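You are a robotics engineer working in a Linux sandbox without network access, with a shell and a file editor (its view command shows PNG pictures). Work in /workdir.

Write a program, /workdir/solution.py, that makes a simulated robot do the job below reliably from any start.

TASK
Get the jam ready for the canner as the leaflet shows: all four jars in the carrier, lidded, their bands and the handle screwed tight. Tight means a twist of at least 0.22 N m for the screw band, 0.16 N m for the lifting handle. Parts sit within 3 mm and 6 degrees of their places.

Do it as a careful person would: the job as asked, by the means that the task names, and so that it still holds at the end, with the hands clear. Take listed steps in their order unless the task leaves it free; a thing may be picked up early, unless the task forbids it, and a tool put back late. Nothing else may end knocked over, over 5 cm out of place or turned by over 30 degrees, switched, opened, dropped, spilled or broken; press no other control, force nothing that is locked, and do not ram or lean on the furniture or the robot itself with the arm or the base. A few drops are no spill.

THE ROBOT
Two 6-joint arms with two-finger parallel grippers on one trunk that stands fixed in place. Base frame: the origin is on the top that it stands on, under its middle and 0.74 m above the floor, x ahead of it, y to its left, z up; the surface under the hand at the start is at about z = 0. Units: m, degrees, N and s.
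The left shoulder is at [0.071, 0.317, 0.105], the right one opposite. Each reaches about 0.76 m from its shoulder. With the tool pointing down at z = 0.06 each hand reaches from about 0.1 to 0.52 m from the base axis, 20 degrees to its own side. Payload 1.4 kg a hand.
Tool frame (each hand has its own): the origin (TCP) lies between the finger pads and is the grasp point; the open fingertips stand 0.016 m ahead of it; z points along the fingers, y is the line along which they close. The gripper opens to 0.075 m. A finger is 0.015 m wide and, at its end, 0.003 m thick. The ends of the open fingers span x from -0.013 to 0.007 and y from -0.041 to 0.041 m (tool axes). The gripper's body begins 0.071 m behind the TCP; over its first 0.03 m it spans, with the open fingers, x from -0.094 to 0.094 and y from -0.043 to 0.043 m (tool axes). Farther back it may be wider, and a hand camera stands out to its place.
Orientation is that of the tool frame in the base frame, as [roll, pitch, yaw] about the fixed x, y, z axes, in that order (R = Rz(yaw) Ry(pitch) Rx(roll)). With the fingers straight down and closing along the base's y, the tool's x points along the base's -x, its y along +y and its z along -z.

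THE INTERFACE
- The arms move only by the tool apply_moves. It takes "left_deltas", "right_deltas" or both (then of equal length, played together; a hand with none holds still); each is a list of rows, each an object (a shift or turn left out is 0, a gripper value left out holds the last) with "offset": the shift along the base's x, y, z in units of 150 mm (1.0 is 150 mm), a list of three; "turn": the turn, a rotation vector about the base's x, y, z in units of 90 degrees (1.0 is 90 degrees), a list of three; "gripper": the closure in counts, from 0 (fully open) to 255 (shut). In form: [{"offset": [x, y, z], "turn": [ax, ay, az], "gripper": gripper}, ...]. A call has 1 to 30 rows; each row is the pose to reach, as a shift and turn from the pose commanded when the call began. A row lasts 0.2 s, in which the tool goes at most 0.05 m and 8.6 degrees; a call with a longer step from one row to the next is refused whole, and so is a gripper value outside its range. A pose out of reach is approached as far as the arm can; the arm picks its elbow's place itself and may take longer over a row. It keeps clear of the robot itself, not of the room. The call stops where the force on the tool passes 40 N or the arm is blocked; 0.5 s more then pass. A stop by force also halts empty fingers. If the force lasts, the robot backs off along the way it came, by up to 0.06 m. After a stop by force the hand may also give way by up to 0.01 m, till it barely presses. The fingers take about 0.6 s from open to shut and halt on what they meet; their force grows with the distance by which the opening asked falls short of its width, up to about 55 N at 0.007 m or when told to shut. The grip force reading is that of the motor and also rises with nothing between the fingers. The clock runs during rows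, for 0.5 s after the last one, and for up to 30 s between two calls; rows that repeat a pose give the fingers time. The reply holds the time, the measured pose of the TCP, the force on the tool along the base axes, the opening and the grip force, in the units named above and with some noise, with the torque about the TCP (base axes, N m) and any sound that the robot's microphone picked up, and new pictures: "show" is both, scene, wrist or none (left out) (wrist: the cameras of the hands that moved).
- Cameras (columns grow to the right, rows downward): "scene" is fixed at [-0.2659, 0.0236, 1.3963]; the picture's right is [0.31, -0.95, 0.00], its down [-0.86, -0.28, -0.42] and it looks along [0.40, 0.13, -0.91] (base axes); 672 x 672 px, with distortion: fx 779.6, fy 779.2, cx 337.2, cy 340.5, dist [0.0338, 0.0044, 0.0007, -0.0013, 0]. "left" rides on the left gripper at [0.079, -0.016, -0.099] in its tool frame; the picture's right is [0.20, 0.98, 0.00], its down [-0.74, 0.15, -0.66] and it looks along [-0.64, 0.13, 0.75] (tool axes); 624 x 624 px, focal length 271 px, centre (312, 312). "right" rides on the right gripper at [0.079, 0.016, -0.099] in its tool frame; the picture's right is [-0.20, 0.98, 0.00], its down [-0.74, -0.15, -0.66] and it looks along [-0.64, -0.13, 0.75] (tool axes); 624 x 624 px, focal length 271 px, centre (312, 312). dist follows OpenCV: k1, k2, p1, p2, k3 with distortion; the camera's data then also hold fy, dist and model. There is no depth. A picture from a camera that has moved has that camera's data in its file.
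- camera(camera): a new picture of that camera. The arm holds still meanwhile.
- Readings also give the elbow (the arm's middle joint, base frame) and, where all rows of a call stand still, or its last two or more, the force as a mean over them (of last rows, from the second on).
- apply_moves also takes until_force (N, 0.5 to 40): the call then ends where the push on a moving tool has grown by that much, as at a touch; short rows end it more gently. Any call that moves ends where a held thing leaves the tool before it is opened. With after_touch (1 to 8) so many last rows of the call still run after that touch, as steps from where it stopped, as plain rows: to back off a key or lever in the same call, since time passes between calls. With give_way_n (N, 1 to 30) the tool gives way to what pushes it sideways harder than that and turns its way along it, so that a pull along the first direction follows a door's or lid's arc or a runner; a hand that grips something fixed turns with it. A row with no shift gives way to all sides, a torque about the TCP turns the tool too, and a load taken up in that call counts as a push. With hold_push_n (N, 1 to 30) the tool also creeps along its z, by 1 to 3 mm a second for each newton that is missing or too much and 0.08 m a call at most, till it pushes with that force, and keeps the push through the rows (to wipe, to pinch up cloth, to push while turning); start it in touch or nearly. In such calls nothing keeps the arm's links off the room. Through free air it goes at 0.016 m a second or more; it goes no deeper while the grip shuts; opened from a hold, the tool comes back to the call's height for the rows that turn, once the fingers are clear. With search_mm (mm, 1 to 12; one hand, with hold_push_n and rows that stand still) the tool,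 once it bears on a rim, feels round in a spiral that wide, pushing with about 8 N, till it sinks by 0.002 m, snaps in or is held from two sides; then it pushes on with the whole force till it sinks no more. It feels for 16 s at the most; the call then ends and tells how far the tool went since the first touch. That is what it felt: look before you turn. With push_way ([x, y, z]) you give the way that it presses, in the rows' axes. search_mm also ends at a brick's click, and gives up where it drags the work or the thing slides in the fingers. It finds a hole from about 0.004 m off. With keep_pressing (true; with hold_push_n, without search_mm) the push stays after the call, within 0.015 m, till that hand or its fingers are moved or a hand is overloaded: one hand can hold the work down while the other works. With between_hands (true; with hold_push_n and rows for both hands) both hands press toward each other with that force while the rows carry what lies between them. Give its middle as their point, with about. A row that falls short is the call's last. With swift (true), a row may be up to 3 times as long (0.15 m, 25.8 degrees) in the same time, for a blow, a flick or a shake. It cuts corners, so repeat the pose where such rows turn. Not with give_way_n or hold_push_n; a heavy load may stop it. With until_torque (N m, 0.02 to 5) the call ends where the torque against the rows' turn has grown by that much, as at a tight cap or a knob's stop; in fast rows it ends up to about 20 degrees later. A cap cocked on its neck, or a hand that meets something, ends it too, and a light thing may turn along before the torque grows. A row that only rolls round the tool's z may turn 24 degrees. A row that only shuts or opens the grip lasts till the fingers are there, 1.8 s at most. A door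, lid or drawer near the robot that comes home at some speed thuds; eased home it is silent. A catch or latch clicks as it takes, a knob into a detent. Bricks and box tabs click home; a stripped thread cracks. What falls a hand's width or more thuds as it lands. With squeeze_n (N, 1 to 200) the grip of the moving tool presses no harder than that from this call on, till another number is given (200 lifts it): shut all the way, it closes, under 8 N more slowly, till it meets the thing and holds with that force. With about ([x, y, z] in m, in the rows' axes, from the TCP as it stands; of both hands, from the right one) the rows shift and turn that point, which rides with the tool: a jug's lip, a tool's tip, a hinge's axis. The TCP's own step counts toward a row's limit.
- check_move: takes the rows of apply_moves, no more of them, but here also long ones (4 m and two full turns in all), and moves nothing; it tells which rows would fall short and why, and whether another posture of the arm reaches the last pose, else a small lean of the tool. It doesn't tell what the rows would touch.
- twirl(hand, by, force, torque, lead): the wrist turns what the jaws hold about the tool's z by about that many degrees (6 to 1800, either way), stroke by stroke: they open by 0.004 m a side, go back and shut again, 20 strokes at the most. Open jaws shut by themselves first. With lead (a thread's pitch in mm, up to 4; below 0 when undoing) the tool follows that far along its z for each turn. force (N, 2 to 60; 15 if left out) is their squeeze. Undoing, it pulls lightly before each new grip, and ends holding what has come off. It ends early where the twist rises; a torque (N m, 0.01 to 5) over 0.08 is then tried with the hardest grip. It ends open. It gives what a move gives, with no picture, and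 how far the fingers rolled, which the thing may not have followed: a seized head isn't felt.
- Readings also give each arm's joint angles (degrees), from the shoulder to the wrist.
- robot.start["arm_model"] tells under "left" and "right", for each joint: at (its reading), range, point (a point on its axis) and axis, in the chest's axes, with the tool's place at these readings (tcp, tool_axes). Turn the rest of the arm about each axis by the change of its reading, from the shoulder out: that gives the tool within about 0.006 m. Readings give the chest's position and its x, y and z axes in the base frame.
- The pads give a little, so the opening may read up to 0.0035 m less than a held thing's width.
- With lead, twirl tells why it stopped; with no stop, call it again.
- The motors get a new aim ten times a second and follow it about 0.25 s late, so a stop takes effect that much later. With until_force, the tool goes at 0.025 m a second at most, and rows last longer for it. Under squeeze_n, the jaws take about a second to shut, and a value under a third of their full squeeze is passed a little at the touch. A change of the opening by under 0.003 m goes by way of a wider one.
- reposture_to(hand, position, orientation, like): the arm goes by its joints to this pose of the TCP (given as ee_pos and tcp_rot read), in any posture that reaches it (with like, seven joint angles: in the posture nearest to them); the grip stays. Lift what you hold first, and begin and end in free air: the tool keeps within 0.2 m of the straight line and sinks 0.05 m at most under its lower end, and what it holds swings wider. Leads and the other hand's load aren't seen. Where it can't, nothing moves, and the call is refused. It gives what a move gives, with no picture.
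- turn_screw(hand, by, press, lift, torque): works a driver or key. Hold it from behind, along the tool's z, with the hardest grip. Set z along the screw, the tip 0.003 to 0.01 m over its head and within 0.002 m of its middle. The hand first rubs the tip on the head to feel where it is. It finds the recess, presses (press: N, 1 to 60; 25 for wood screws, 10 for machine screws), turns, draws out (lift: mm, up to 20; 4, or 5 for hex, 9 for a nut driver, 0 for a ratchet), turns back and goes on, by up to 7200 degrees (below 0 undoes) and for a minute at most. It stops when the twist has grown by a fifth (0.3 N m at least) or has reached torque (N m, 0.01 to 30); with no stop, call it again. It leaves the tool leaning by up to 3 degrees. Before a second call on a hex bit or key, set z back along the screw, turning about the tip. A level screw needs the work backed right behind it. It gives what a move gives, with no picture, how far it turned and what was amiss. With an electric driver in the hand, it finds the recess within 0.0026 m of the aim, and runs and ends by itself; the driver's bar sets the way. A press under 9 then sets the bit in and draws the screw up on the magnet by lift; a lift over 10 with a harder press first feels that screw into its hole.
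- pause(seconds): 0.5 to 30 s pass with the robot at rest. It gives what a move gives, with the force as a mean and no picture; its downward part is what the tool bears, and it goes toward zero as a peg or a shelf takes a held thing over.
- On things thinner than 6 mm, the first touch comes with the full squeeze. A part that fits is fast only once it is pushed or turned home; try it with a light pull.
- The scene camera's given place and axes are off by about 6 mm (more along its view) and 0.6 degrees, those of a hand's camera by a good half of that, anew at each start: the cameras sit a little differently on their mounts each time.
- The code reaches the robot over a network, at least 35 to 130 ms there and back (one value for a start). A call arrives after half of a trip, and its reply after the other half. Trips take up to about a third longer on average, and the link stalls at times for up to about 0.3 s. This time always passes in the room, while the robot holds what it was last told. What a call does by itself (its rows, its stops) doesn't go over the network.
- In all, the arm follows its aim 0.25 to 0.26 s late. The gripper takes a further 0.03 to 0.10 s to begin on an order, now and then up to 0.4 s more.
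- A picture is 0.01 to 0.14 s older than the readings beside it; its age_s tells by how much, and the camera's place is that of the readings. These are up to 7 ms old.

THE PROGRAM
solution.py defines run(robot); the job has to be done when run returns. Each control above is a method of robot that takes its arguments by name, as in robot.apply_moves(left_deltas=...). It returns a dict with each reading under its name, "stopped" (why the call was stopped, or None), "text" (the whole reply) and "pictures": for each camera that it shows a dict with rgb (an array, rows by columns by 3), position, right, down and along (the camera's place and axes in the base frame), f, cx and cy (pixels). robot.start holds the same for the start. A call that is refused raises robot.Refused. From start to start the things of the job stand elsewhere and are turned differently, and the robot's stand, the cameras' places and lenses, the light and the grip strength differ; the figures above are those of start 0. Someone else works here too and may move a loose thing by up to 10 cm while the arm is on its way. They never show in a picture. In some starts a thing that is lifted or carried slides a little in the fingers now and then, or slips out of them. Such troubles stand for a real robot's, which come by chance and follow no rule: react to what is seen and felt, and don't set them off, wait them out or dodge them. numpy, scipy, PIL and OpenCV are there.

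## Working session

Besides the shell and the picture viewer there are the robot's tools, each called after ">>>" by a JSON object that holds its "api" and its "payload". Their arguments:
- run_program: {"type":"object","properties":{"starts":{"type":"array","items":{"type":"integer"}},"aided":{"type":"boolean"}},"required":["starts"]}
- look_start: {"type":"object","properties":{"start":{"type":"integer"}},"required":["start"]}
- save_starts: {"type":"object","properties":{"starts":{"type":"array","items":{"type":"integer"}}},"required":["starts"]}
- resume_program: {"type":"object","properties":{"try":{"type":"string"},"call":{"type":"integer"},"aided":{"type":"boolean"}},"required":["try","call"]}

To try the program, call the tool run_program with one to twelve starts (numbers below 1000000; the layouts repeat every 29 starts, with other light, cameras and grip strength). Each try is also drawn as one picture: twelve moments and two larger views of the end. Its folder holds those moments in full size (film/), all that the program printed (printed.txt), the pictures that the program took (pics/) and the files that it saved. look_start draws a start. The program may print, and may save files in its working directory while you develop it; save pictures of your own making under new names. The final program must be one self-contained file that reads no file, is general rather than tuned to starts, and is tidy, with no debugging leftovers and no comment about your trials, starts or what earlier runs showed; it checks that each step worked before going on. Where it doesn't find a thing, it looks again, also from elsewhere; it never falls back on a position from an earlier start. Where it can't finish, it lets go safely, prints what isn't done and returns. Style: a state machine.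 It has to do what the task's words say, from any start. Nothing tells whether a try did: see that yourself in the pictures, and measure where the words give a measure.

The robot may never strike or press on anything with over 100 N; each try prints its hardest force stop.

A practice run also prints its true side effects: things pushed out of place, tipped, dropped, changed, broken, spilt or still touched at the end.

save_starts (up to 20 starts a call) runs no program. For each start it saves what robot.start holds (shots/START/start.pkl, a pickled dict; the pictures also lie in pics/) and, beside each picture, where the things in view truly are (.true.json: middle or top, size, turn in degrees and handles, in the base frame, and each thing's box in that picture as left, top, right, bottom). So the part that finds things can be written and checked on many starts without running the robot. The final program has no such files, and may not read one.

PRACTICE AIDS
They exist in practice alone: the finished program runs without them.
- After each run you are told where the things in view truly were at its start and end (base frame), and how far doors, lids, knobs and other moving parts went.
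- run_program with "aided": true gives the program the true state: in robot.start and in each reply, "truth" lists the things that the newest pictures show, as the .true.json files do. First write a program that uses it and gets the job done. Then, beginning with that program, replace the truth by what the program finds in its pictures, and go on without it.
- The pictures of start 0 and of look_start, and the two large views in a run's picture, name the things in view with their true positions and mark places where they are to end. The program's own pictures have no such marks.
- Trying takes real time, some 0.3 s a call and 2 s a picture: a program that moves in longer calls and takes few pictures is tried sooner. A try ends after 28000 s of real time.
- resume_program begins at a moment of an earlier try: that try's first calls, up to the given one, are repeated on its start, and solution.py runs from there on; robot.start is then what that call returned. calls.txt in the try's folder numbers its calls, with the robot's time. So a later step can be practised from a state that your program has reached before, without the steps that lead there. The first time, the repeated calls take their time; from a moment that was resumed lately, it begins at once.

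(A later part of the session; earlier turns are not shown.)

```bash
cd /workdir/dev; cat s/e_plan.py
```

```text
# ---------------------------------------------------------------- planning

LEANS, ROLLS = rad([-34, -24, -12, 0, 8, 15, 22, 29, 35]), rad(np.arange(-130, 131, 10))
STEEP_LEANS, SIDEWAYS = rad(np.arange(-50, 56, 5)), rad([-90, -80, 80, 90])   # for a part that has fallen over
LIFT = 0.015        # how far a part is raised before it is carried off
RELAY_COST = 1.0    # the bother of setting a part down on the way, ...
DEAD_END_COST = 40  # ... and of doing so where it can't go on to a seat at once
PUSH_BELOW = 0.038  # how far under the grip a side push must act for a jar not to tip
STEP = rad(10)      # between the headings of a stroke


@dataclass
class Errand:
    """One part's way from the table to its seat, or to a spot where it can be fetched better."""
    arm: Arm
    thing: Thing
    lean: float             # of the hand while the part is upright in it
    pick_heading: float
    place_heading: float
    seat: int = None
    spot: np.ndarray = None
    tip: float = 0.0        # how far the part is to lie tipped on the spot
    stroke: tuple = None    # the headings between which the hand can turn the part, clockwise, ...
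    firm_stroke: tuple = None   # ... and those between which it can also push it ...
    side: float = 0.0       # ... with this force along the line of closing
    cost: float = 0.0
    attempts: int = 0
    misses: int = 0         # how often the part didn't go in
    turned: float = 0.0     # how far the part has been screwed on
    placed: bool = False    # whether it has been set down at its target
    caught: bool = False    # whether a pull has shown that its thread holds
    tight: bool = False
    idle_twists: dict = field(default_factory=dict)

    def pick_pose(self, foot):
        return grip_pose(self.thing.kind, foot, self.pick_heading, self.lean - self.thing.tip(self.pick_heading))

    def run_left(self):
        """How far the part is still to be turned before the first firm stroke."""
        return self.thing.kind.thread.free_run - np.ptp(self.firm_stroke) - self.turned

    def level(self):
        """The height of the seated part's foot, as far as it has been screwed down."""
        kind = self.thing.kind
        return max(kind.rest - kind.thread.pitch * self.turned / rad(360), kind.home) if self.turned else kind.rest

    def overrun(self):
        """Whether the part has been turned far beyond where it should have come tight."""
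        return self.turned and self.turned > self.thing.kind.thread.free_run + rad(400)

    def shorten_firm_stroke(self):
        """Leave the present heading out of it, if enough remains on one side."""
        first, last = self.firm_stroke
        steps = round((first - self.place_heading) / STEP)
        rest = max((first, first - (steps - 2) * STEP), (first - (steps + 2) * STEP, last), key=lambda ends: ends[0] - ends[1])
        if 3.5 * STEP < rest[0] - rest[1] < first - last:
            self.firm_stroke = rest

    def hover(self):
        """How far over its target the part is brought before the last look."""
        return 0.012 + (0 if self.seat is None else self.thing.kind.entry - self.thing.kind.rest)


def grip_pose(kind, foot, heading, lean):
    axes = attitude(heading, lean)
    return foot + UP * kind.grip_height - axes[..., 2] * kind.pad, axes


def opening(kind):
    """How far the jaws stand open round a part."""
    return 2 * kind.radius + 0.018


def clear_of(kind):
    """The rise from gripping a part till the fingertips are just over it."""
    return kind.height - kind.grip_height + 0.016 - kind.pad + 0.01


def seat_wrench(arm, kind, q, press, side):
    """The force and torque at the TCP that push a seated part sideways and press it down as far as the shoulder bears."""
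    axes = arm.pose(q)[1]
    push, unit = (np.concatenate([force, np.cross(axes[..., 2] * kind.pad - UP * PUSH_BELOW, force)], -1)
                  for force in np.broadcast_arrays(side * axes[..., 1], -UP))
    most = (MOST_STRAIN[1] - arm.strain(q, push)[..., 1]) / abs(arm.strain(q, unit)[..., 1])
    return push + np.minimum(press, most)[..., None] * unit


def reach_cost(arm, point):
    """An arm that is stretched out is less exact and less strong."""
    return (max(span(point - arm.base) - 0.36, 0) / 0.08) ** 2


def stance_of(arm, position, axes):
    """A pose as its radius and bearing from the arm's base, its height, its roll from that bearing and its lean."""
    heading, lean = heading_and_lean(axes)
    offset = position - arm.base
    return np.array([span(offset), bearing(offset), position[2], wrap(heading - bearing(offset)), lean])


def pose_of(arm, stance):
    radius, angle, height, roll, lean = np.moveaxis(np.asarray(stance), -1, 0)
    return arm.base + polar(radius, angle, height), attitude(angle + roll, lean)


def hand_balls(arm, width, load=None):
    """The hand, and the part that it holds as (kind, foot, axes), as balls in tool axes: x, y, z and radius."""
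    balls = [(0.08, -0.018 * arm.side, -0.096, 0.018), (0.045, -0.008 * arm.side, -0.106, 0.012), (-0.044, 0, -0.14, 0.035)]
    balls += [(x, y, -0.086, 0.016) for x in (-0.08, -0.056, -0.032, -0.008) for y in (-0.03, 0, 0.03)]
    for side, part in product((1, -1), np.linspace(0, 1, 6)):
        corners = finger_corners(width, side)
        back, back_outside, front, front_outside = corners[:4] + part * (corners[4:] - corners[:4])
        balls += [(*point, 0) for point in (back, back_outside, front, front_outside, (back_outside + front) / 2)]
    if load:
        kind, foot, axes = load
        points = np.vstack([polar(radius, np.arange(10) * np.pi / 5, height) for radius, height in kind.rings])
        balls += [(*point, 0) for point in foot + points @ axes.T]
        balls += [(*(foot + axes[:, 2] * height), 0.007) for height in np.linspace(0.007, kind.height - 0.007, 5)]
    return np.array(balls)


def own_room(arm, q, balls):
    """The hand's distance from where the robot would stop it before its own arm, an arm's foot or the mast."""
    (shoulder, elbow, _, _, position), axes = chain(arm.base, q)
    hand = position[..., None, :] + balls[:, :3] @ undo(axes)
    gaps = [norm(hand - (shoulder + part * (elbow - shoulder))[..., None, :], axis=-1) - radius
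            for part, radius in ((0, 0.053), (0.25, 0.04), (0.5, 0.04), (0.75, 0.04))]
    gaps += [(abs(hand - base) - [0.046, 0.112, 0.08]).max(-1) for base in (arm.base, arm.other.base)]
    gaps += [np.maximum(span(hand) - radius, hand[..., 2] - height) for _, _, radius, height in MAST]
    return (np.min(gaps, 0) - balls[:, 3]).min(-1)


def raised(arm, stance, height, spare=4.0):
    """The stance moved straight up to that height, or as far as the arm reaches."""
    stances = np.tile(stance, (21, 1))
    stances[:, 2] = np.linspace(stance[2], max(height, stance[2]), 21)
    return stances[np.cumprod(margin(arm.joints(*pose_of(arm, stances[1:]))) > spare).sum()]


def leg(arm, start, goal, by_joints=False):
    """Joint angles on the way from one stance to another, the last twice so that the corner isn't cut."""
    out, round_, up, roll, lean = goal - start
    count = max(norm([out, round_ * max(start[0], goal[0]), up]) / 0.024, norm([round_ + roll, lean]) / rad(6), abs(round_) / rad(5))
    parts = np.r_[np.linspace(0, 1, int(count) + 2)[1:], 1][:, None] if count > 0.05 else np.zeros((0, 1))
    if by_joints:
        first, last = arm.joints(*pose_of(arm, [start, goal]))
        return first + parts * (last - first)
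    return arm.joints(*pose_of(arm, start + parts * (goal - start)))


class Planner:
    """Finds grips, routes and errands that the arms can reach and that keep clear of everything."""

    def __init__(self, world):
        self.world, self.liked_roll, self.setbacks = world, 0.0, Counter()
        self.clearance = 0.004  # the least room round the hand where it grips

    def room(self, arm, position, axes, balls, but=None, spare=3.0):
        """For each pose, the least distance of the hand and arm from all else; negative if it can't be reached."""
        q = arm.joints(position, axes)
        shoulder, elbow, forearm, wrist, _ = chain(arm.base, q)[0]
        links = [a + part * (b - a) for a, b in ((shoulder, elbow), (elbow, forearm), (forearm, wrist))
                 for part in (0.25, 0.5, 0.75, 1)]
        hand = position[..., None, :] + balls[:, :3] @ undo(axes)
        points, radii = np.concatenate([hand, np.stack(links, -2)], -2), np.r_[balls[:, 3], [0.035] * len(links)]
        gaps = np.full(points.shape[:-1], 1.0)
        for x, y, radius, height in [*self.world.posts(but), (*arm.other.base[:2], 0.07, 1)]:
            aside = np.sqrt((points[..., 0] - x) ** 2 + (points[..., 1] - y) ** 2) - radius
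            gaps = np.minimum(gaps, np.maximum(aside, points[..., 2] - height))
        if self.world.leaflet:
            edge, turn = self.world.leaflet
            depth, along, height = np.moveaxis((points - edge) @ about(2, turn), -1, 0)
            before = height * np.sin(LEAFLET_LEAN) - depth * np.cos(LEAFLET_LEAN)
            gaps = np.minimum(gaps, np.max([before, abs(along) - LEAFLET_WIDTH / 2, height - LEAFLET_HEIGHT], 0) - 0.008)
        return np.where(margin(q) > spare, np.minimum((gaps - radii).min(-1), own_room(arm, q, balls)), -1.0)

    def route(self, arm, start, goal, load=None, but=None):
        """Joint angles from one stance to another: up, across and down, and with a load no higher than need be; or None.

        Where the wrist can't keep a level line of closing all the way, an empty hand goes across by its joints.
        """
        balls = hand_balls(arm, 2 * load[0].radius if load else arm.width, load)
        margins = margin(arm.joints(*pose_of(arm, [start, goal])))
        if margins[1] < 0:
            return None
        spare = min(margins.min() - 1.5, 3)
        needed = np.clip(self.room(arm, *pose_of(arm, [start, goal]), balls, but, spare).min() - 0.002, -0.05, 0.006)
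        lowest = max(start[2], goal[2], 0.045 + norm(load[1]) if load else 0.165)
        best, cheapest = None, np.inf
        for by_joints, height in product([False] if load else [False, True], lowest + np.array([0, 0.015, 0.03, 0.05, 0.075, 0.1])):
            ends = [raised(arm, stance, height) for stance in (start, goal)]
            arcs = [[[radius, angle, height, 0 if by_joints else roll, lean if load else max(lean, rad(22))]
                     for _, angle, _, roll, lean in ends] for radius in (0.2, 0.28, 0.36)]
            swings = [[end + [0, np.clip(other[1] - end[1], -0.6, 0.6), 0, 0, 0]] for end, other in (ends, ends[::-1])]
            for bends in ([], *arcs, *swings):
                stops = np.array([ends[0], *bends, ends[1]])
                across = [leg(arm, a, b, by_joints) for a, b in zip(stops, stops[1:])]
                path = np.vstack([leg(arm, start, ends[0]), *across, leg(arm, ends[1], goal), arm.joints(*pose_of(arm, goal))])
                positions, axes = arm.pose(path)
                steps = norm(np.diff(positions, axis=0, prepend=[pose_of(arm, start)[0]]), axis=1)
                if steps.sum() + by_joints < cheapest:
                    gaps = self.room(arm, positions, axes, balls, but, spare)
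                    cost = (steps * (1 + (np.clip(0.025 - gaps, 0, None) / 0.005) ** 2)).sum() + by_joints
                    sinks = arm.pose(np.vstack(across))[0][:, 2].min(initial=1) < stops[:, 2].min() - 0.015
                    if gaps.min() > needed and not sinks and cost < cheapest:
                        best, cheapest = path, cost
        return best

    def lookout(self, arm, point, roll, lean=None, height=0.21):
        """The free stance, higher than all the parts, from which the hand's camera has a point of the table best in view."""
        lean = np.interp(span(point - arm.base), [0.2, 0.5], rad([9, 25])) if lean is None else lean
        stances = np.array(list(product(np.linspace(0.17, 0.35, 7), rad(np.arange(-80, 81, 5)),
                                        np.linspace(0.165, height, 4), [roll], [lean])))
        position, axes = pose_of(arm, stances)
        way, sight = point - position - axes @ arm.mount[0], axes @ arm.mount[1] @ [0, -0.37, 0.93]
        costs = norm(way / norm(way, axis=1, keepdims=True) - sight, axis=1) - 4 * stances[:, 2]
        return stances[(costs + 9 * (self.room(arm, position, axes, hand_balls(arm, arm.width)) < 0.025)).argmin()]

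    def grips(self, arm, kind, foot, leans=LEANS, rolls=ROLLS):
        """For each lean, how awkward it is to grip a part standing there, and the best heading to do it from."""
        headings, balls = bearing(foot - arm.base) + rolls, hand_balls(arm, opening(kind))
        position, axes = grip_pose(kind, foot + UP * np.array([0, clear_of(kind)])[:, None, None, None], headings, leans[:, None])
        spare, body = margin(arm.joints(position, axes)).min(0), balls[balls[:, 2] < -0.05]
        least = self.room(arm, position, axes, balls, foot).min(0) if spare.max() > 3 else spare * 0
        over_table = position[0, ..., 2] + (axes[..., 2, :] @ body[:, :3].T - body[:, 3]).min(-1)
        costs = (4 * np.clip(1 - least / 0.02, 0, 1) ** 2 + 3 * np.clip(1 - spare / 16, 0, 1)
                 + 0.4 * (rolls - self.liked_roll) ** 2 + 5 * (leans[:, None] - rad(15)) ** 2)
        costs[(least < self.clearance) | (spare < 4.3) | (over_table < 0.012)] = np.inf
        return costs.min(1), headings[costs.argmin(1)]

    def can_grip(self, errand):
        """Whether the hand still has room to go down on the errand's part."""
        arm, kind, foot = errand.arm, errand.thing.kind, self.world.foot(errand.thing)
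        poses = errand.pick_pose(foot + UP * np.array([[0], [clear_of(kind)]]))
        return self.room(arm, *poses, hand_balls(arm, opening(kind)), foot, spare=2).min() > self.clearance - 0.002

    def strokes(self, arm, kind, foot, lean):
        """How the hand can screw a part on, as fields of an errand, or None."""
        headings = bearing(foot - arm.base) + np.arange(9, -10, -1) * STEP
        position, axes = grip_pose(kind, foot, headings, lean)
        q, balls = arm.joints(position, axes), hand_balls(arm, opening(kind))
        free = (self.room(arm, position, axes, balls, foot) > 0.008) & (margin(q) > 6)

        def longest_run(press, side, most):
            wrench = seat_wrench(arm, kind, q, press, side)
            strain, most_lag = arm.strain(q, wrench), MOST_LAG + LAG_PER_NEWTON * norm(wrench[:, :3], axis=1)
            loads = np.c_[abs(strain / MOST_STRAIN), norm(arm.pose(q + strain)[0] - position, axis=1) / most_lag]
            aims = arm.joints(position - UP * SAG * press, axes) + strain
            able = free & (own_room(arm, aims, balls) > 0.009) & (margin(aims) > 2) & (loads.max(1) < 1.01)
            runs = [np.arange(first, min(first + most + 1, first + np.cumprod(able[first:]).sum())) for first in range(len(q))]
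            run = max(runs, key=lambda run: len(run) - (loads[run] ** 2).sum() / 100)
            return len(run) - (loads[run] ** 2).sum() / 100, tuple(headings[run[[0, -1]]]) if len(run) > 5 else None, side

        stroke = longest_run(kind.thread.press, 0, 18)[1]
        firm_runs = [longest_run(kind.thread.firm_press, share * kind.thread.side, 9) for share in (1, -1, 0.85, -0.85)]
        _, firm_stroke, side = max(firm_runs, key=lambda run: run[0] + 1.5 * abs(run[2]) if run[1] else -1)
        return stroke and firm_stroke and {"stroke": stroke, "firm_stroke": firm_stroke, "side": side}

    def seatings(self, arm, kind):
        """The ways for an arm to put a part on the carrier: cost, number of the lean and the errand's second half."""
        ways, feet = [], {number: self.world.seat(kind, number) + UP * kind.rest for number in self.world.empty_seats(kind)}
        for number, foot in feet.items():
            far_first = 15 * max(span(other - arm.base) - span(foot - arm.base) for other in feet.values()) * (kind is JAR)
            for lean, (cost, heading) in enumerate(zip(*self.grips(arm, kind, foot))):
                ending = {"place_heading": heading, "seat": number}
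                if not np.isfinite(cost) or kind.thread and not (strokes := self.strokes(arm, kind, foot, LEANS[lean])):
                    continue
                if kind.thread:
                    cost += 3 / np.ptp(strokes["stroke"]) + 1 / np.ptp(strokes["firm_stroke"])
                    cost += (kind.thread.side - abs(strokes["side"])) / 2
                    ending.update(strokes)
                if kind is HANDLE:
                    ending["place_heading"] = np.clip(self.world.lane(np.mean(strokes["stroke"])), *strokes["stroke"][::-1])
                ways.append((cost + far_first + reach_cost(arm, foot), lean, ending))
        return ways

    def settings(self, arm, kind, spot):
        """The same for putting it down on the table."""
        return [(cost, lean, {"place_heading": heading, "spot": spot})
                for lean, (cost, heading) in enumerate(zip(*self.grips(arm, kind, spot))) if np.isfinite(cost)]

    def easiest(self, things, endings):
        """The easiest errand for one of these parts that has a route, of the endings listed by arm; or None."""
        errands = []
        for thing, (arm, ways) in product(things, endings.items()):
            source = self.world.foot(thing)
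            costs, headings = self.grips(arm, thing.kind, source)
            for cost, lean, ending in ways:
                errand = Errand(arm, thing, LEANS[lean], headings[lean], **ending)
                errand.cost = (cost + costs[lean] + reach_cost(arm, source) / 4 + 2 * span(source - self.target(errand))
                               - 3 * thing.clearest + self.setbacks[thing.kind, arm, errand.lean])
                errands.append(errand)
        return self.cheapest_with_route(errands)

    def cheapest_with_route(self, errands):
        for errand in sorted((errand for errand in errands if np.isfinite(errand.cost)), key=lambda errand: errand.cost)[:24]:
            arm, kind, source = errand.arm, errand.thing.kind, self.world.foot(errand.thing)
            (position, axes), (foot, turn) = errand.pick_pose(source), self.world.pose(errand.thing)
            over = grip_pose(kind, self.target(errand) + UP * errand.hover(), errand.place_heading, errand.lean - errand.tip)
            if self.route(arm, stance_of(arm, position + UP * LIFT, axes), stance_of(arm, *over),
                          (kind, axes.T @ (foot - position), axes.T @ turn), source) is not None:
                return errand
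        return None

    def rescue(self, thing):
        """The errand that stands a fallen part up or else lays it down across an arm's reach, for the next one; or None."""
        kind, source, errands = thing.kind, self.world.foot(thing), []
        for arm, heading in product(self.world.arms, thing.pointing + np.array([0, np.pi])):
            picks = self.grips(arm, kind, source, STEEP_LEANS, wrap(np.array([heading]) - bearing(source - arm.base)))[0]
            leans = STEEP_LEANS + thing.tip(heading)
            for tip, rolls, cost in ((0.0, ROLLS, 0), (thing.tip(heading), SIDEWAYS, DEAD_END_COST)) if picks.min() < np.inf else ():
                for spot in self.free_spots([arm], kind.grip_height + 0.01 if tip else 0.05):
                    spot = at(spot, thing.level if tip else 0)
                    costs, headings = self.grips(arm, kind, spot, leans - tip, rolls)
                    best = (picks + costs).argmin()
                    errands.append(Errand(arm, thing, leans[best], heading, headings[best], spot=spot, tip=tip,
                                          cost=cost + picks[best] + costs[best] + self.setbacks[kind, arm, leans[best]]))
        return self.cheapest_with_route(errands)

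    def target(self, errand):
        kind = errand.thing.kind
        return errand.spot if errand.seat is None else self.world.seat(kind, errand.seat) + UP * kind.rest

    def free_spots(self, arms, room=0.045):
        """A few spots of bare table with room around them, the handiest for these arms first."""
        bare = cv2.distanceTransform(np.uint8(self.world.bare), cv2.DIST_L2, 3)[::4, ::4] * CELL
        spots, chosen = GRID[::4, ::4], []
        gaps = np.min([bare] + [span(spots - [x, y, 0]) - radius for x, y, radius, _ in self.world.posts()], 0)
        costs = np.max([abs(span(spots - arm.base) - 0.29) for arm in arms], 0) + 2 * np.clip(0.08 - gaps, 0, None)
        usable = (gaps > room) & (spots[..., 0] > 0.1)
        for spot in spots[usable][np.argsort(costs[usable])][:300]:
            if len(chosen) < 5 and all(span(spot - other) > 0.05 for other in chosen):
                chosen.append(spot)
        return chosen

    def errand(self, kind):
        """Take a part of this kind to the carrier or, if that is easier, first to a handier spot; or None."""
        things, arms = [thing for thing in self.world.parts(kind) if thing.pointing is None], self.world.arms
        for thing in self.world.parts(kind):
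            if thing.pointing is not None and (rescue := self.rescue(thing)):
                return rescue
        seatings = {arm: self.seatings(arm, kind) for arm in arms}
        if not any(seatings.values()):
            return None
        errands = [self.easiest(things, seatings)]
        for group in (arms, arms[:1], arms[1:]):
            for spot in self.free_spots(group):
                picks = {arm: self.grips(arm, kind, spot)[0] + reach_cost(arm, spot) / 4 + 2 * span(spot - self.world.centre())
                         for arm in arms}
                onward = min(DEAD_END_COST, *(cost + picks[arm][lean] for arm in arms for cost, lean, _ in seatings[arm]))
                if onward < DEAD_END_COST or not any(errands):
                    if relay := self.easiest(things, {arm: self.settings(arm, kind, spot) for arm in group}):
                        relay.cost += onward + RELAY_COST
                        errands.append(relay)
        return min(filter(None, errands), key=lambda errand: errand.cost, default=None)

    def redirect(self, errand, to_seat):
        """The errand with a new ending for the part in the hand: on a seat again, or else on the table."""
        arm, kind = errand.arm, errand.thing.kind
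        ways = self.seatings(arm, kind) if to_seat else []
        if not any(LEANS[lean] == errand.lean for _, lean, _ in ways):
            spots = self.free_spots([arm]) + ([] if errand.thing.level else [self.world.foot(errand.thing)])
            ways = [way for spot in spots for way in self.settings(arm, kind, spot)]
        endings = [ending for _, lean, ending in sorted(ways, key=lambda way: way[0]) if LEANS[lean] == errand.lean]
        if not endings:
            return errand
        ending = endings[0 if "seat" in endings[0] else errand.attempts % len(endings)]
        return replace(errand, **{"seat": None, "spot": None, "stroke": None, "firm_stroke": None, **ending})
```

```bash
cd /workdir/dev; cat s/c_view.py; cat x_drop.py; cat dbg.py; cat rp.py
```

```text
# ---------------------------------------------------------------- seeing

CELL = 0.004
GRID = vector(*np.meshgrid(np.arange(-0.04, 0.8, CELL), np.arange(-0.9, 0.9, CELL), indexing="ij"), 0)
SIDES = polar(1, np.arange(48) * np.pi / 24)[:, :2]
EDGE_SPREAD = 0.35


def finger_corners(width, side):
    """The corners of one finger, in tool axes."""
    return np.array([[x, side * (width / 2 + y), z] for x, z, thickness in
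                     ((0.007, 0.016, 0.004), (-0.009, 0.016, 0.004), (0.008, -0.071, 0.025), (-0.094, -0.071, 0.012))
                     for y in (0, thickness)])


def smooth(cells, size):
    return cv2.GaussianBlur(cells, (0, 0), size / CELL)


@dataclass
class Marks:
    """Points of a thing, and for each a line in the picture on which it was seen."""
    points: np.ndarray
    normals: np.ndarray
    offsets: np.ndarray
    noise: float
    on_outline: bool


class View:
    """One picture of a hand camera, with its colours taken against that of the table."""

    def __init__(self, arm, picture):
        self.arm, self.q = arm, arm.q + arm.slack
        arm.belief.reset(arm.jitter, np.zeros(6), [0.0004] * 3 + [0.0015] * 3)
        self.focal, self.centre = picture["f"], np.array([picture["cx"], picture["cy"]]) - 0.5
        rgb = cv2.GaussianBlur(picture["rgb"].astype(np.float32), (0, 0), 0.7) + 4
        red, green, blue = rgb[::4, ::4].reshape(-1, 3).T
        teal = (green > 1.2 * red) & (blue > 1.15 * red) & (green > 60)
        if teal.mean() > 0.03:
            arm.table_colour = np.array([np.median(channel[teal]) for channel in (red, green, blue)], np.float32)
        self.rgb = rgb / arm.table_colour * np.float32([0.72, 1, 0.98])
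        self.clear = self.past_the_hand()
        red, bright, blue = np.moveaxis(np.log(rgb / arm.table_colour), -1, 0)
        red, blue = red - bright, blue - bright
        grey = (red > 0.2) & (red < 0.47) & (abs(blue) < 0.17)
        colours = {"table": (red < 0.19) & (abs(blue) < 0.1) & (bright > -0.9), "red": (red > 0.47) & (blue > -0.22),
                   "gold": (red < 0.55) & (blue < -0.15), "wood": (red > 0.5) & (blue < -0.22),
                   "grey": grey & (bright > -0.6), "white": grey & (bright > 0.1),
                   "black": (red > 0.08) & (red < 0.5) & (abs(blue) < 0.2) & (bright < -0.3),
                   "teal": np.clip((0.3 - red) / 0.15, 0, 1)}
        self.colours = {name: np.float32(mask) * self.clear for name, mask in colours.items()}

    def past_the_hand(self):
        """The pixels that the hand doesn't hide."""
        clear = np.zeros(self.rgb.shape[:2], np.uint8)
        body = self.project(np.array([[0.008, 0.0, -0.064]]), self.arm.mount)[0, 1]
        clear[2:int(body), 2:-2] = 1
        for side in (1, -1):
            hull = cv2.convexHull(np.int32(self.project(finger_corners(self.arm.width, side), self.arm.mount)))
            cv2.fillConvexPoly(clear, hull, 0)
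            cv2.polylines(clear, [hull], True, 0, 12)
        return np.float32(clear)

    def tool(self, x):
        position, axes = self.arm.pose(self.q, x)
        return position + x[..., self.arm.jitter[:3]], rot(x[..., self.arm.jitter[3:]]) @ axes

    def camera(self, x=None):
        x = self.arm.belief.x if x is None else x
        (position, axes), errors, (offset, turn) = self.tool(x), x[..., self.arm.errors], self.arm.mount
        return position + apply(axes, offset + errors[..., 9:12]), axes @ rot(errors[..., 12:15]) @ turn

    def project(self, points, camera=None):
        origin, axes = camera or self.camera()
        local = (points - origin[..., None, :]) @ axes
        return local[..., :2] / np.maximum(local[..., 2:], 1e-3) * self.focal + self.centre

    @staticmethod
    def sample(image, pixels):
        return cv2.remap(image, np.float32(np.clip(pixels, -9, 9999)), None, cv2.INTER_LINEAR)

    def from_above(self, image, height):
        """An image laid out over GRID, as if all that it shows were at that height."""
        return self.sample(image, self.project(GRID + UP * height))

    def share(self, image, point, radius):
        """The mean of an image over a level disc."""
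        disc = point + polar(radius * np.sqrt([[0.1], [0.3], [0.5], [0.7], [0.9]]), np.arange(12) * np.pi / 6)
        return self.sample(image, self.project(disc)).mean()

    def hints(self, kind, fallen=False):
        """Places on the table where the picture has a patch of this kind's colour and size."""
        mask = np.uint8(self.colours[kind.colour])
        cv2.drawContours(mask, cv2.findContours(mask, cv2.RETR_EXTERNAL, cv2.CHAIN_APPROX_SIMPLE)[0], -1, 1, cv2.FILLED)
        cells = np.mean([self.from_above(np.float32(mask), kind.radius if fallen else height) for _, height in kind.rings], 0)
        middle = smooth(cells, 0.55 * kind.radius)
        score = middle - smooth(cells, 1.3 * kind.radius)
        peaks = (score == cv2.dilate(score, np.ones((9, 9)))) & (middle > 0.3) & (score > 0.1)
        return GRID[peaks][np.argsort(-score[peaks])]

    def trace(self, kind, foot, axes=np.eye(3), reach=0.3):
        """Follow the outline of a thing that is about there.

        Gives its marks and the share of the whole outline that was seen against its backdrop, or None.
        """
        rings = np.vstack([polar(radius, np.arange(96) * np.pi / 48, height) for radius, height in kind.rings])
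        pixels = self.project(foot + rings @ axes.T)
        outermost = (pixels @ SIDES.T).argmax(0)
        points, pixels = rings[outermost], pixels[outermost]
        size = np.ptp(pixels, axis=0).min() / 2
        if not 5 < size < 260:
            return None
        contrasts = np.broadcast_to(kind.contrast, (len(kind.rings), 3))[outermost // 96]
        shape = np.c_[SIDES, np.ones(len(SIDES))]
        for steps in (int(np.clip(reach * size, 4, 14)), 3):
            along = np.arange(-2 * steps - 4, 2 * steps + 5)
            rays = pixels[:, None] + along[:, None] * SIDES[:, None]
            values = apply(self.sample(self.rgb, rays), contrasts)
            drop = (np.roll(values, 1, 1) - np.roll(values, -1, 1)) * (self.sample(self.clear, rays) > 0.99)
            drop[:, [0, -1]] = 0
            moves = np.array(list(product(range(-steps, steps + 1), range(-steps, steps + 1),
                                          range(-steps // 2, steps // 2 + 1))))
            columns = np.int32(np.round(moves @ shape.T)) - along[0]
            move = moves[np.clip(drop, 0, 0.2)[np.arange(len(SIDES)), columns].sum(1).argmax()]
            ways = shape @ move
            pixels = pixels + move[:2] + move[2] * SIDES
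        peak = np.where(abs(along - ways[:, None]) < 2.2, drop, -1).argmax(1).clip(1, len(along) - 2)
        before, top, after = (drop[np.arange(len(SIDES)), peak + k] for k in (-1, 0, 1))
        found = (top > 0.05) & (top >= np.maximum(before, after)) & (before != 0) & (after != 0)
        gaps = along[peak] + (after - before) / np.maximum(2 * (2 * top - before - after), 1e-6) - ways
        shape = np.c_[shape, SIDES[:, 0] * SIDES[:, 1], SIDES[:, 0] ** 2 - SIDES[:, 1] ** 2]
        for limit in (1.2, 0.8):
            if found.sum() < 12:
                return None
            found &= abs(gaps - shape @ np.linalg.lstsq(shape[found], gaps[found], rcond=0.05)[0]) < limit
        pixels = pixels + gaps[:, None] * SIDES
        behind = sum(self.sample(self.colours[name], (pixels + 4 * SIDES)[None])[0] for name in kind.backdrop)
        return Marks(points[found], SIDES[found], (pixels * SIDES).sum(1)[found], 0.7, True), (found & (behind > 0.5)).mean()

    def collar(self, foot, axes=np.eye(3), reach=16, faintest=0.25):
        """The mark of the bright collar between socket and shaft, of a handle that is about there; or None."""
        middle, facing = foot + axes[:, 2] * COLLAR_HEIGHT, bearing(axes.T @ (self.camera()[0] - foot))
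        shifts = np.array(list(product(np.arange(-reach, reach + 0.1, 0.5), repeat=2)))

        def steps(*sides):
            first, second = (self.sample(self.rgb[..., 0], self.project(middle + side.reshape(-1, 3) @ axes.T) + shifts[:, None])
                             for side in sides)
            return np.tanh(4 * np.log((first + 0.01) / (second + 0.01)))

        arc, flanks = facing + rad(np.arange(-60, 61, 15)), facing + rad([[-90], [90]])
        rims = np.minimum(steps(polar(0.0063, arc, 0), polar(0.007, arc, -0.0025)).mean(1),
                          steps(polar(0.0047, arc, 0.0013), polar(0.0035, arc, 0.0035)).mean(1))
        radii, heights = np.repeat([0.007, 0.004], 6), np.r_[np.linspace(-0.014, -0.002, 6), np.linspace(0.008, 0.028, 6)]
        scores = rims + 2 * abs(steps(polar(radii - 0.0006, flanks, heights), polar(radii + 0.0006, flanks, heights))).mean(1)
        if rims[scores.argmax()] < faintest:
            return None
        return Marks(np.tile(UP * COLLAR_HEIGHT, (2, 1)), np.eye(2), self.project(middle[None])[0] + shifts[scores.argmax()], 0.6, False)

    def trace_part(self, kind, foot):
        """Trace a part on the table. A knob with a clear collar under it counts whatever lies behind it."""
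        traced = self.trace(kind, foot)
        if kind is HANDLE and traced and len(traced[0].points) > 36 and self.collar(foot, reach=6, faintest=0.75):
            return traced[0], len(traced[0].points) / len(SIDES)
        return traced

    def match_fallen(self, kind, point):
        """The place of a part that lies on its side about there, and how well its shape stands out from the table."""
        camera, rings = self.camera(), np.array([polar(radius, np.arange(24) * np.pi / 12, z) for radius, z in kind.profile])
        table = self.colours["teal"]
        pixels = np.dstack([table, self.clear - table])

        def match(place):
            foot, axes = kind.fallen(place)
            circles = np.clip(self.project(foot + rings @ axes.T, camera), 0, len(table) - 1)
            (left, top), (right, bottom) = np.int32([circles.min((0, 1)) - 5, circles.max((0, 1)) + 6]).clip(0)
            box = pixels[top:bottom, left:right]
            shape, circles = np.zeros(box.shape[:2], np.uint8), np.int32(8 * (circles - [left, top]))
            for pair in zip(circles, circles[1:]):
                cv2.fillConvexPoly(shape, cv2.convexHull(np.vstack(pair)), 1, shift=3)
            inside, around = (cv2.mean(box, mask) for mask in (shape, cv2.dilate(shape, np.ones((7, 7))) - shape))
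            return (inside[1] - inside[0]) / max(sum(inside), 0.7) - around[1] / max(sum(around), 0.1)

        def climb(place, step):
            for _ in range(8):
                tries = place + step * np.vstack([np.zeros(3), np.diag([1, 1, 8]), -np.diag([1, 1, 8])])
                best = np.argmax([match(place) for place in tries])
                place = tries[best]
                if best == 0:
                    break
            return place

        places = [vector(point[0], point[1], way) for way in rad(np.arange(0, 360, 12))]
        for step, count in ((0.006, 10), (0.003, 6), (0.0015, 4), (0.0007, 1)):
            places = sorted((climb(place, step) for place in places), key=match)[-count:]
        return places[0], match(places[0])

    def misses(self, marks, foot, axes, camera, spread):
        """How far the marks of a thing at this pose lie off their lines; its outline seems wider by `spread` pixels."""
        pixels = self.project(foot[..., None, :] + marks.points @ undo(axes), camera)
        return ((pixels * marks.normals).sum(-1) + spread * marks.on_outline - marks.offsets) / marks.noise

    def measure(self, kind, foot):
        """Where a part that should stand at that place is, and whether that is crooked; None if it isn't made out."""
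        traced = self.trace(kind, foot)
        if traced is None or len(traced[0].points) < 20:
            return None
        fit, camera, middle = Belief(), self.camera(), UP * kind.grip_height
        index = fit.add(np.zeros(7), np.r_[[0.005] * 3, rad([5, 5, 0]), EDGE_SPREAD])
        fit.update(index, lambda x: self.misses(traced[0], foot + middle + x[:, :3] - rot(x[:, 3:6]) @ middle,
                                                rot(x[:, 3:6]), camera, x[:, 6:]))
        return foot + fit.x[:3], norm(fit.x[:3].clip([-1, -1, 0])) > 0.003 or norm(fit.x[3:5]) > rad(7)

    def shows(self, kind, foot):
        """Whether the colour of this kind is where a thing standing there would have it."""
        return self.share(self.colours[kind.colour], foot + UP * kind.grip_height, kind.radius) > kind.cover

    def spots(self):
        """The middles of small dark spots."""
        grey = self.rgb.mean(2)
        dark = 1 - grey / cv2.morphologyEx(grey, cv2.MORPH_CLOSE, cv2.getStructuringElement(cv2.MORPH_ELLIPSE, (23, 23)))
        _, labels, stats, _ = cv2.connectedComponentsWithStats(np.uint8((dark > 0.3) * self.clear))
        middles = []
        for label, (x, y, width, height, area) in enumerate(stats):
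            if 4 < area < 300 and area > 0.55 * width * height and max(width, height) < 2.5 * min(width, height):
                box = np.s_[y - 2:y + height + 2, x - 2:x + width + 2]
                spot = np.uint8(labels[box] == label)
                weights = np.clip(dark[box] / (dark[box] * spot).max() - 0.2, 0, 0.6) * cv2.dilate(spot, np.ones((3, 3)))
                sums = cv2.moments(weights)
                middles.append((sums["m10"] / sums["m00"] + x - 2, sums["m01"] / sums["m00"] + y - 2))
        return np.array(middles).reshape(-1, 2)


def HOOK(job):
    rng=np.random.default_rng(int(abs(job.robot.start['left_ee_pos'][0]+job.robot.start['right_ee_pos'][1])*1e5));todo={JAR,HANDLE};old_carry,old_choose=Job.carry,Job.choose
    def carry(s):
        k=s.world.held;arm=s.errand.arm
        if k not in todo: return old_carry(s)
        todo.discard(k);spots=s.planner.free_spots([arm],.07)
        for _ in range(60):
            spot=spots[rng.integers(len(spots))]
            pose=grip_pose(k,spot+UP*.025,bearing(spot-arm.base)+rad(rng.uniform(-100,100)),s.errand.lean+rad(50 if k is JAR else 22)*rng.choice([1,-1,-1]))
            if s.planner.room(arm,*pose,hand_balls(arm,.075))<.01: continue
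            try: s.travel(arm,stance_of(arm,*pose));break
            except NoRoute: pass
        arm.open();arm.play([arm.aim]*5)
        raise Trouble('dropped')
    carry.__name__='carry';Job.carry=carry
    def choose(s):
        W=s.world;k=HANDLE if W.seated[LID] else JAR
        for t in W.loose:
            if t.pointing is not None: dp('   FALLEN',t.kind.name,W.foot(t)[:2]*1e3,round(deg(t.pointing)%360),round(t.clearest,2))
        dp('   TRUE',[(t['name'],np.array(t['centre'])*1e3,t['tilt'],t['yaw']) for t in _G['last'].get('truth',[]) if t['tilt']>3 and t['name'] in TN])
        done=k not in todo and not W.missing() and all(t.pointing is None for t in W.parts(k))
        if done or _G['calls']>(150 if k is JAR else 260):
            dp('   RESULT',k.name,done)
            if k is HANDLE: return s.finish
            for q in (JAR,LID,BAND): W.seated[q]=set(range(4))
        n=old_choose(s)
        if s.errand: dp('   tip',deg(s.errand.tip),'pick lean',deg(s.errand.lean-s.errand.thing.tip(s.errand.pick_heading)))
        return n
    choose.__name__='choose';Job.choose=choose
    om=View.match_fallen
    def mf(s,k,p):
        r=om(s,k,p)
        if r[1]>.4: dp('      match',_G['calls'],k.name,r[0][:2]*1e3,round(deg(r[0][2])%360),round(r[1],2))
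        return r
    View.match_fallen=mf


# ================= debugging tail (development only)
import pickle,builtins,traceback,base64,zlib,os,time as _time,copy
np.set_printoptions(precision=1,suppress=True,linewidth=220)
_out=open('out.txt','w');_log=[];_T={};_G={'calls':0,'time':0,'views':[],'last':None}
def dp(*a): builtins.print(*a,file=_out,flush=True)
def print(*a): builtins.print(*a);dp('!!',*a)
TN={'jar carrier':CARRIER,'jam jar':JAR,'jar lid':LID,'screw band':BAND,'lifting handle':HANDLE}
def tr(kind,p):
    c=[t for t in (_G['last'] or {}).get('truth',[]) if TN.get(t['name']) is kind]
    if not c: return None
    t=min(c,key=lambda t:span(np.array(t['centre'])-p));f=np.array(t['centre'])-UP*{CARRIER:.013,JAR:.035,LID:.0075,BAND:.0105,HANDLE:.062}[kind]
    return (f,t['tilt'],t['yaw']) if span(f-p)<.06 else None
class Spy:
    def __init__(s,r): s.r=r;s.Refused=r.Refused;s.start=r.start
    def __getattr__(s,n):
        def f(**k):
            _G['calls']+=1;o=getattr(s.r,n)(**k)
            if 'time' in o and 'left_ee_pos' in o: _G['time']=o['time']
            if o.get('pictures'): _G['last']=o
            _log.append((n,k,{x:v for x,v in o.items() if x!='pictures'}))
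            ex=[l for l in o['text'].split('\n') if l.strip() and not l.startswith(('left_','right_','chest','time','left joints','right joints','truth','picture'))]
            if ex and not (len(ex)==1 and ex[0].startswith('stops so far')): dp('    text',_G['calls'],ex)
            return o
        return f
_V=View.__init__
def _vi(s,arm,pic):
    _V(s,arm,pic);_G['views'].append(dict(call=_G['calls'],hand=arm.name,q=s.q,width=arm.width,jpg=cv2.imencode('.png',pic['rgb'][:440])[1] if KEEP else None,f=pic['f'],truth=_G['last'].get('truth'),x=arm.belief.x.copy(),state=_G.get('state'),mount=arm.mount,table=arm.table_colour,job=_G['info']()))
View.__init__=_vi
def truth_seat(kind,n,W):
    c=tr(CARRIER,W.centre())
    if c is None: return None
    S=[at(c[0],0)+polar(0 if kind is HANDLE else .066,rad(c[2]+45+90*k)) for k in range(4)]
    return min(S,key=lambda s:span(s-W.seat(kind,n)))
def snap(job,state):
    W=job.world;keep=[(t,t.seen_in) for t in W.loose];j=copy.copy(job)
    class P(pickle.Pickler):
        def persistent_id(s,o): return 'robot' if isinstance(o,Spy) else 'view' if isinstance(o,View) else ('kind',o.name) if isinstance(o,Kind) else ('cls',o.__name__) if isinstance(o,type) and o.__name__ in('Job','World','Arm','Belief','Planner','Errand','Thing') else None
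    import io;b=io.BytesIO();P(b).dump(job)
    open(f"snap_{_G['calls']:04d}_{state}.b64",'w').write(base64.b64encode(zlib.compress(b.getvalue())).decode())
def unsnap(s,robot):
    class U(pickle.Unpickler):
        def persistent_load(s,p): return robot if p=='robot' else 'view' if p=='view' else globals()[p[1]] if p[0]=='cls' else globals()[p[1].upper()]
    import io;return U(io.BytesIO(zlib.decompress(base64.b64decode(s)))).load()
def wrap_state(name):
    f=getattr(Job,name)
    def g(s):
        _G['state']=name;W=s.world
        if name in('choose','engage','carry','tighten'): snap(s,name)
        if STOP and STOP(s,name): return None
        n=f(s);e=s.errand;m=''
        try:
            if name=='calibrate' or name=='survey':
                for a in W.arms:
                    x=W.belief.x[a.errors];sd=np.sqrt(np.diag(W.belief.cov)[a.errors]);m+=f'\n   {a.name[0]} {deg(x[:6])} {x[6:12]*1e3} sd {deg(sd[:6])} {sd[6:12]*1e3}'
                m+=f'\n   missing {W.missing()} n {len(W.loose)} C {W.centre()*1e3} leaflet {W.leaflet and (W.leaflet[0]*1e3,deg(W.leaflet[1]))}'
            elif name=='choose' and e and n==s.approach:
                f0=W.foot(e.thing);t=s.planner.target(e);a=e.arm
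                m=f'=== {e.thing.kind.name} {a.name} lean {deg(e.lean):.0f} from {f0[:2]*1e3} r{span(f0-a.base)*1e3:.0f} roll {deg(e.pick_heading-bearing(f0-a.base)):.0f} to {e.seat} {t[:2]*1e3} r{span(t-a.base)*1e3:.0f} roll {deg(e.place_heading-bearing(t-a.base)):.0f} stroke {e.stroke and deg(np.array([*e.stroke,*e.firm_stroke])-bearing(t-a.base))} {e.side} cost {e.cost:.1f}'
            elif name=='approach':
                t=tr(e.thing.kind,W.foot(e.thing));m=f'seen-true {t and (W.foot(e.thing)-t[0])*1e3}'
            elif name in('lift','carry') and W.held:
                p,R=W.carried(*e.arm.pose());t=tr(W.held,p);g=W.belief.x[W.grip]
                m=f'w {e.arm.width} grip {g[:3]*1e3} tilt {deg(g[3:5]-[0,e.lean])} sd {np.sqrt(np.diag(W.belief.cov)[W.grip[:3]])*1e3} held {_G.get("held")}'
                if t:
                    if name=='carry' and e.seat is not None and (S:=truth_seat(W.held,e.seat,W)) is not None: m+=f' REL {((p-W.seat(W.held,e.seat))-(t[0]-S))*1e3} dots {_G.get("dots") is _G["view"]} car {W.carrier_seen_in is _G["view"]}'
                    else: m+=f' abs {(p-t[0])*1e3}'
                    m+=f' truetilt {t[1]}'
            elif name=='place' and W.held:
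                m=f'off {(W.carried(*e.arm.pose())[0]-s.planner.target(e))*1e3} F {e.arm.force} -> {n.__name__}'
            elif name=='check' and e.seat is not None:
                k=e.thing.kind;p=at(s.planner.target(e),k.home);t=tr(k,p);S=truth_seat(k,e.seat,W);M=_G.pop('M',None)
                m=f'share {_G.pop("sh",None)} measured {M and ((M[0]-p)*1e3,bool(M[1]))} true {t and S is not None and ((t[0]-at(S,k.home))*1e3,t[1])} {yaws(s)}'
            elif name in('screw','regrip','tighten','engage'):
                m=f'turned {deg(e.turned):.0f} w {e.arm.width} '+' '.join(_G.pop('tw',[]))
            elif name=='tug': m=f'{_G.pop("ln",None)}'
            elif name=='recover': m=f'-> {n.__name__}'
        except Exception: m=traceback.format_exc()
        dp(f"[{_G['calls']} {_G['time']:.0f}s] {name}",m)
        return n
    g.__name__=name;setattr(Job,name,g)
for _n in ('start seek_carrier calibrate survey choose approach grasp lift carry place engage screw tug regrip tighten release check refit recover finish '+MORE).split(): wrap_state(_n)
_fd=World.fit_dots
def _fd2(s,v,*a):
    r=_fd(s,v,*a)
    if r: _G['dots']=v
    return r
World.fit_dots=_fd2
_fh=World.find_held
def _fh2(s,v): _G['view']=v;r=_fh(s,v);_G['held']=r;return r
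World.find_held=_fh2
def yaws(s):
    e=s.errand;k=e.thing.kind
    if not k.thread: return ''
    p=s.planner.target(e);a=tr(k,p);b=tr(JAR if k is BAND else CARRIER,p)
    return f'yaw {a and a[2]} below {b and b[2]} diff {a and b and (a[2]-b[2])%360}'
_turn=Job.turn
def _turn2(s,angle,press=0,side=0,**k):
    a=s.errand.arm;K=s.errand.thing.kind
    if YAWS and _G['state']=='tighten' and not press and 'truth' in _G['last']:
        s.robot.camera(camera=a.name);p=s.planner.target(s.errand);c=tr(CARRIER,s.world.centre());j=tr(JAR,p);S=truth_seat(K,s.errand.seat,s.world)
        _G.setdefault('tw',[]).append(yaws(s)+f' car {c and (c[0][:2]*1e3,c[2])} jar {j and S is not None and ((j[0]-S)*1e3,j[1])} gaps {deg(a.aim-a.q)}')
    _turn(s,angle,press,side,**k)
    if press>5:
        off=(s.world.carried(*a.pose())[0]-s.planner.target(s.errand))*1e3
        _G.setdefault('tw',[]).append(f'[{deg(s.errand.turned):.0f} {a.force[2]:.0f}/{span(a.force):.0f} M{a.moment[2]:.2f} z{off[2]:.0f}]')
Job.turn=_turn2
_me=View.measure
def _me2(s,k,f): _G['M']=_me(s,k,f);return _G['M']
View.measure=_me2
_sh=View.shows
def _sh2(s,k,f): _G['sh']=round(float(s.share(s.colours[k.colour],f+UP*k.grip_height,k.radius)),2);return _sh(s,k,f)
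View.shows=_sh2
_ln=Arm.line
def _ln2(s,p,R,*a,**k):
    z=s.pose()[0][2];r=_ln(s,p,R,*a,**k)
    if _G['state']=='tug': _G['ln']=(round((s.pose()[0][2]-z)*1e3,1),s.force)
    return r
Arm.line=_ln2
_settle=Arm.settle
def _settle2(s,p,R,w):
    c=_G['calls'];e0=(s.pose()[0]-p)*1e3;_settle(s,p,R,w)
    if VERB or _G['calls']-c>3: dp('     settle',e0,'->',(s.pose()[0]-p)*1e3,deg(rotvec(s.pose()[1]@R.T)),_G['calls']-c)
Arm.settle=_settle2
def run(robot):
    spy=Spy(robot);_G['last']=robot.start
    try:
        if SNAP:
            _G['calls']=CALL0;job=unsnap(SNAP,spy);job.__dict__.setdefault('doubts',[]);first=getattr(job,FIRST);job.start=first
            for a in job.world.arms: a.read(robot.start)
        else: job=Job(spy)
        _G['info']=lambda:(job.errand and job.errand.thing.kind.name,job.errand and job.errand.seat,job.world.held and job.world.held.name)
        if HOOK: HOOK(job)
        job.run()
    except Exception: dp(traceback.format_exc());raise
    finally: pickle.dump((_log,_G['views']),open('log.pkl','wb'));dp('END calls',_G['calls'],'time',_G['time'],'cpu',_time.process_time())
# helpers to replay logged views offline
exec(open('lib.py').read())
import pickle,types,base64,zlib,io,glob
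_st=pickle.load(open('/workdir/shots/0/start.pkl','rb'))
def load(run): return pickle.load(open(f'/workdir/runs/{run}/log.pkl','rb'))
def job_at(run,call):
    f=[f for f in sorted(glob.glob(f'/workdir/runs/{run}/snap_*')) if int(f.split('snap_')[1][:4])<=call][-1]
    class U(pickle.Unpickler):
        def persistent_load(s,p): return None if p=='robot' else 'view' if p=='view' else globals()[p[1]] if p[0]=='cls' else globals()[p[1].upper()]
    return U(io.BytesIO(zlib.decompress(base64.b64decode(open(f).read())))).load()
def view_of(W,v):
    a=[a for a in W.arms if a.name==v['hand']][0];a.q=v['q'];a.slack=np.zeros(6);a.width=v['width'];a.mount=v['mount'];a.table_colour=v['table']
    im=cv2.imdecode(v['jpg'],1);im=np.pad(im,((0,624-len(im)),(0,0),(0,0)))
    return View(a,dict(rgb=im,f=v['f'],cx=312,cy=312)),im
def true_of(v,kind):
    return [(np.array(t['centre'])-UP*{CARRIER:.013,JAR:.035,LID:.0075,BAND:.0105,HANDLE:.062}[kind],t['tilt'],t['yaw']) for t in v['truth'] if TN.get(t['name']) is kind]
```

```bash
cd /workdir/runs; ls | sed 's/_start.*//' | sort | uniq -c | tail -20; for d in 02[3-9]_* 03[0-6]_*; do f=$d/printed.txt; [ -f $f ] && if grep -qE "left the hand|leaves|has left|slipped" $f; then echo "== $d: $(cat $f | tr '\n' '|' | cut -c1-330)"; fi; done
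```

```text
      2 018
      2 019
      2 020
      1 021
      2 022
      2 023
     12 024
      1 025
      1 026
      1 027
      1 028
      1 029
      1 030
     12 031
     12 032
      1 033
      1 034
     12 035
     12 036
     12 037
```

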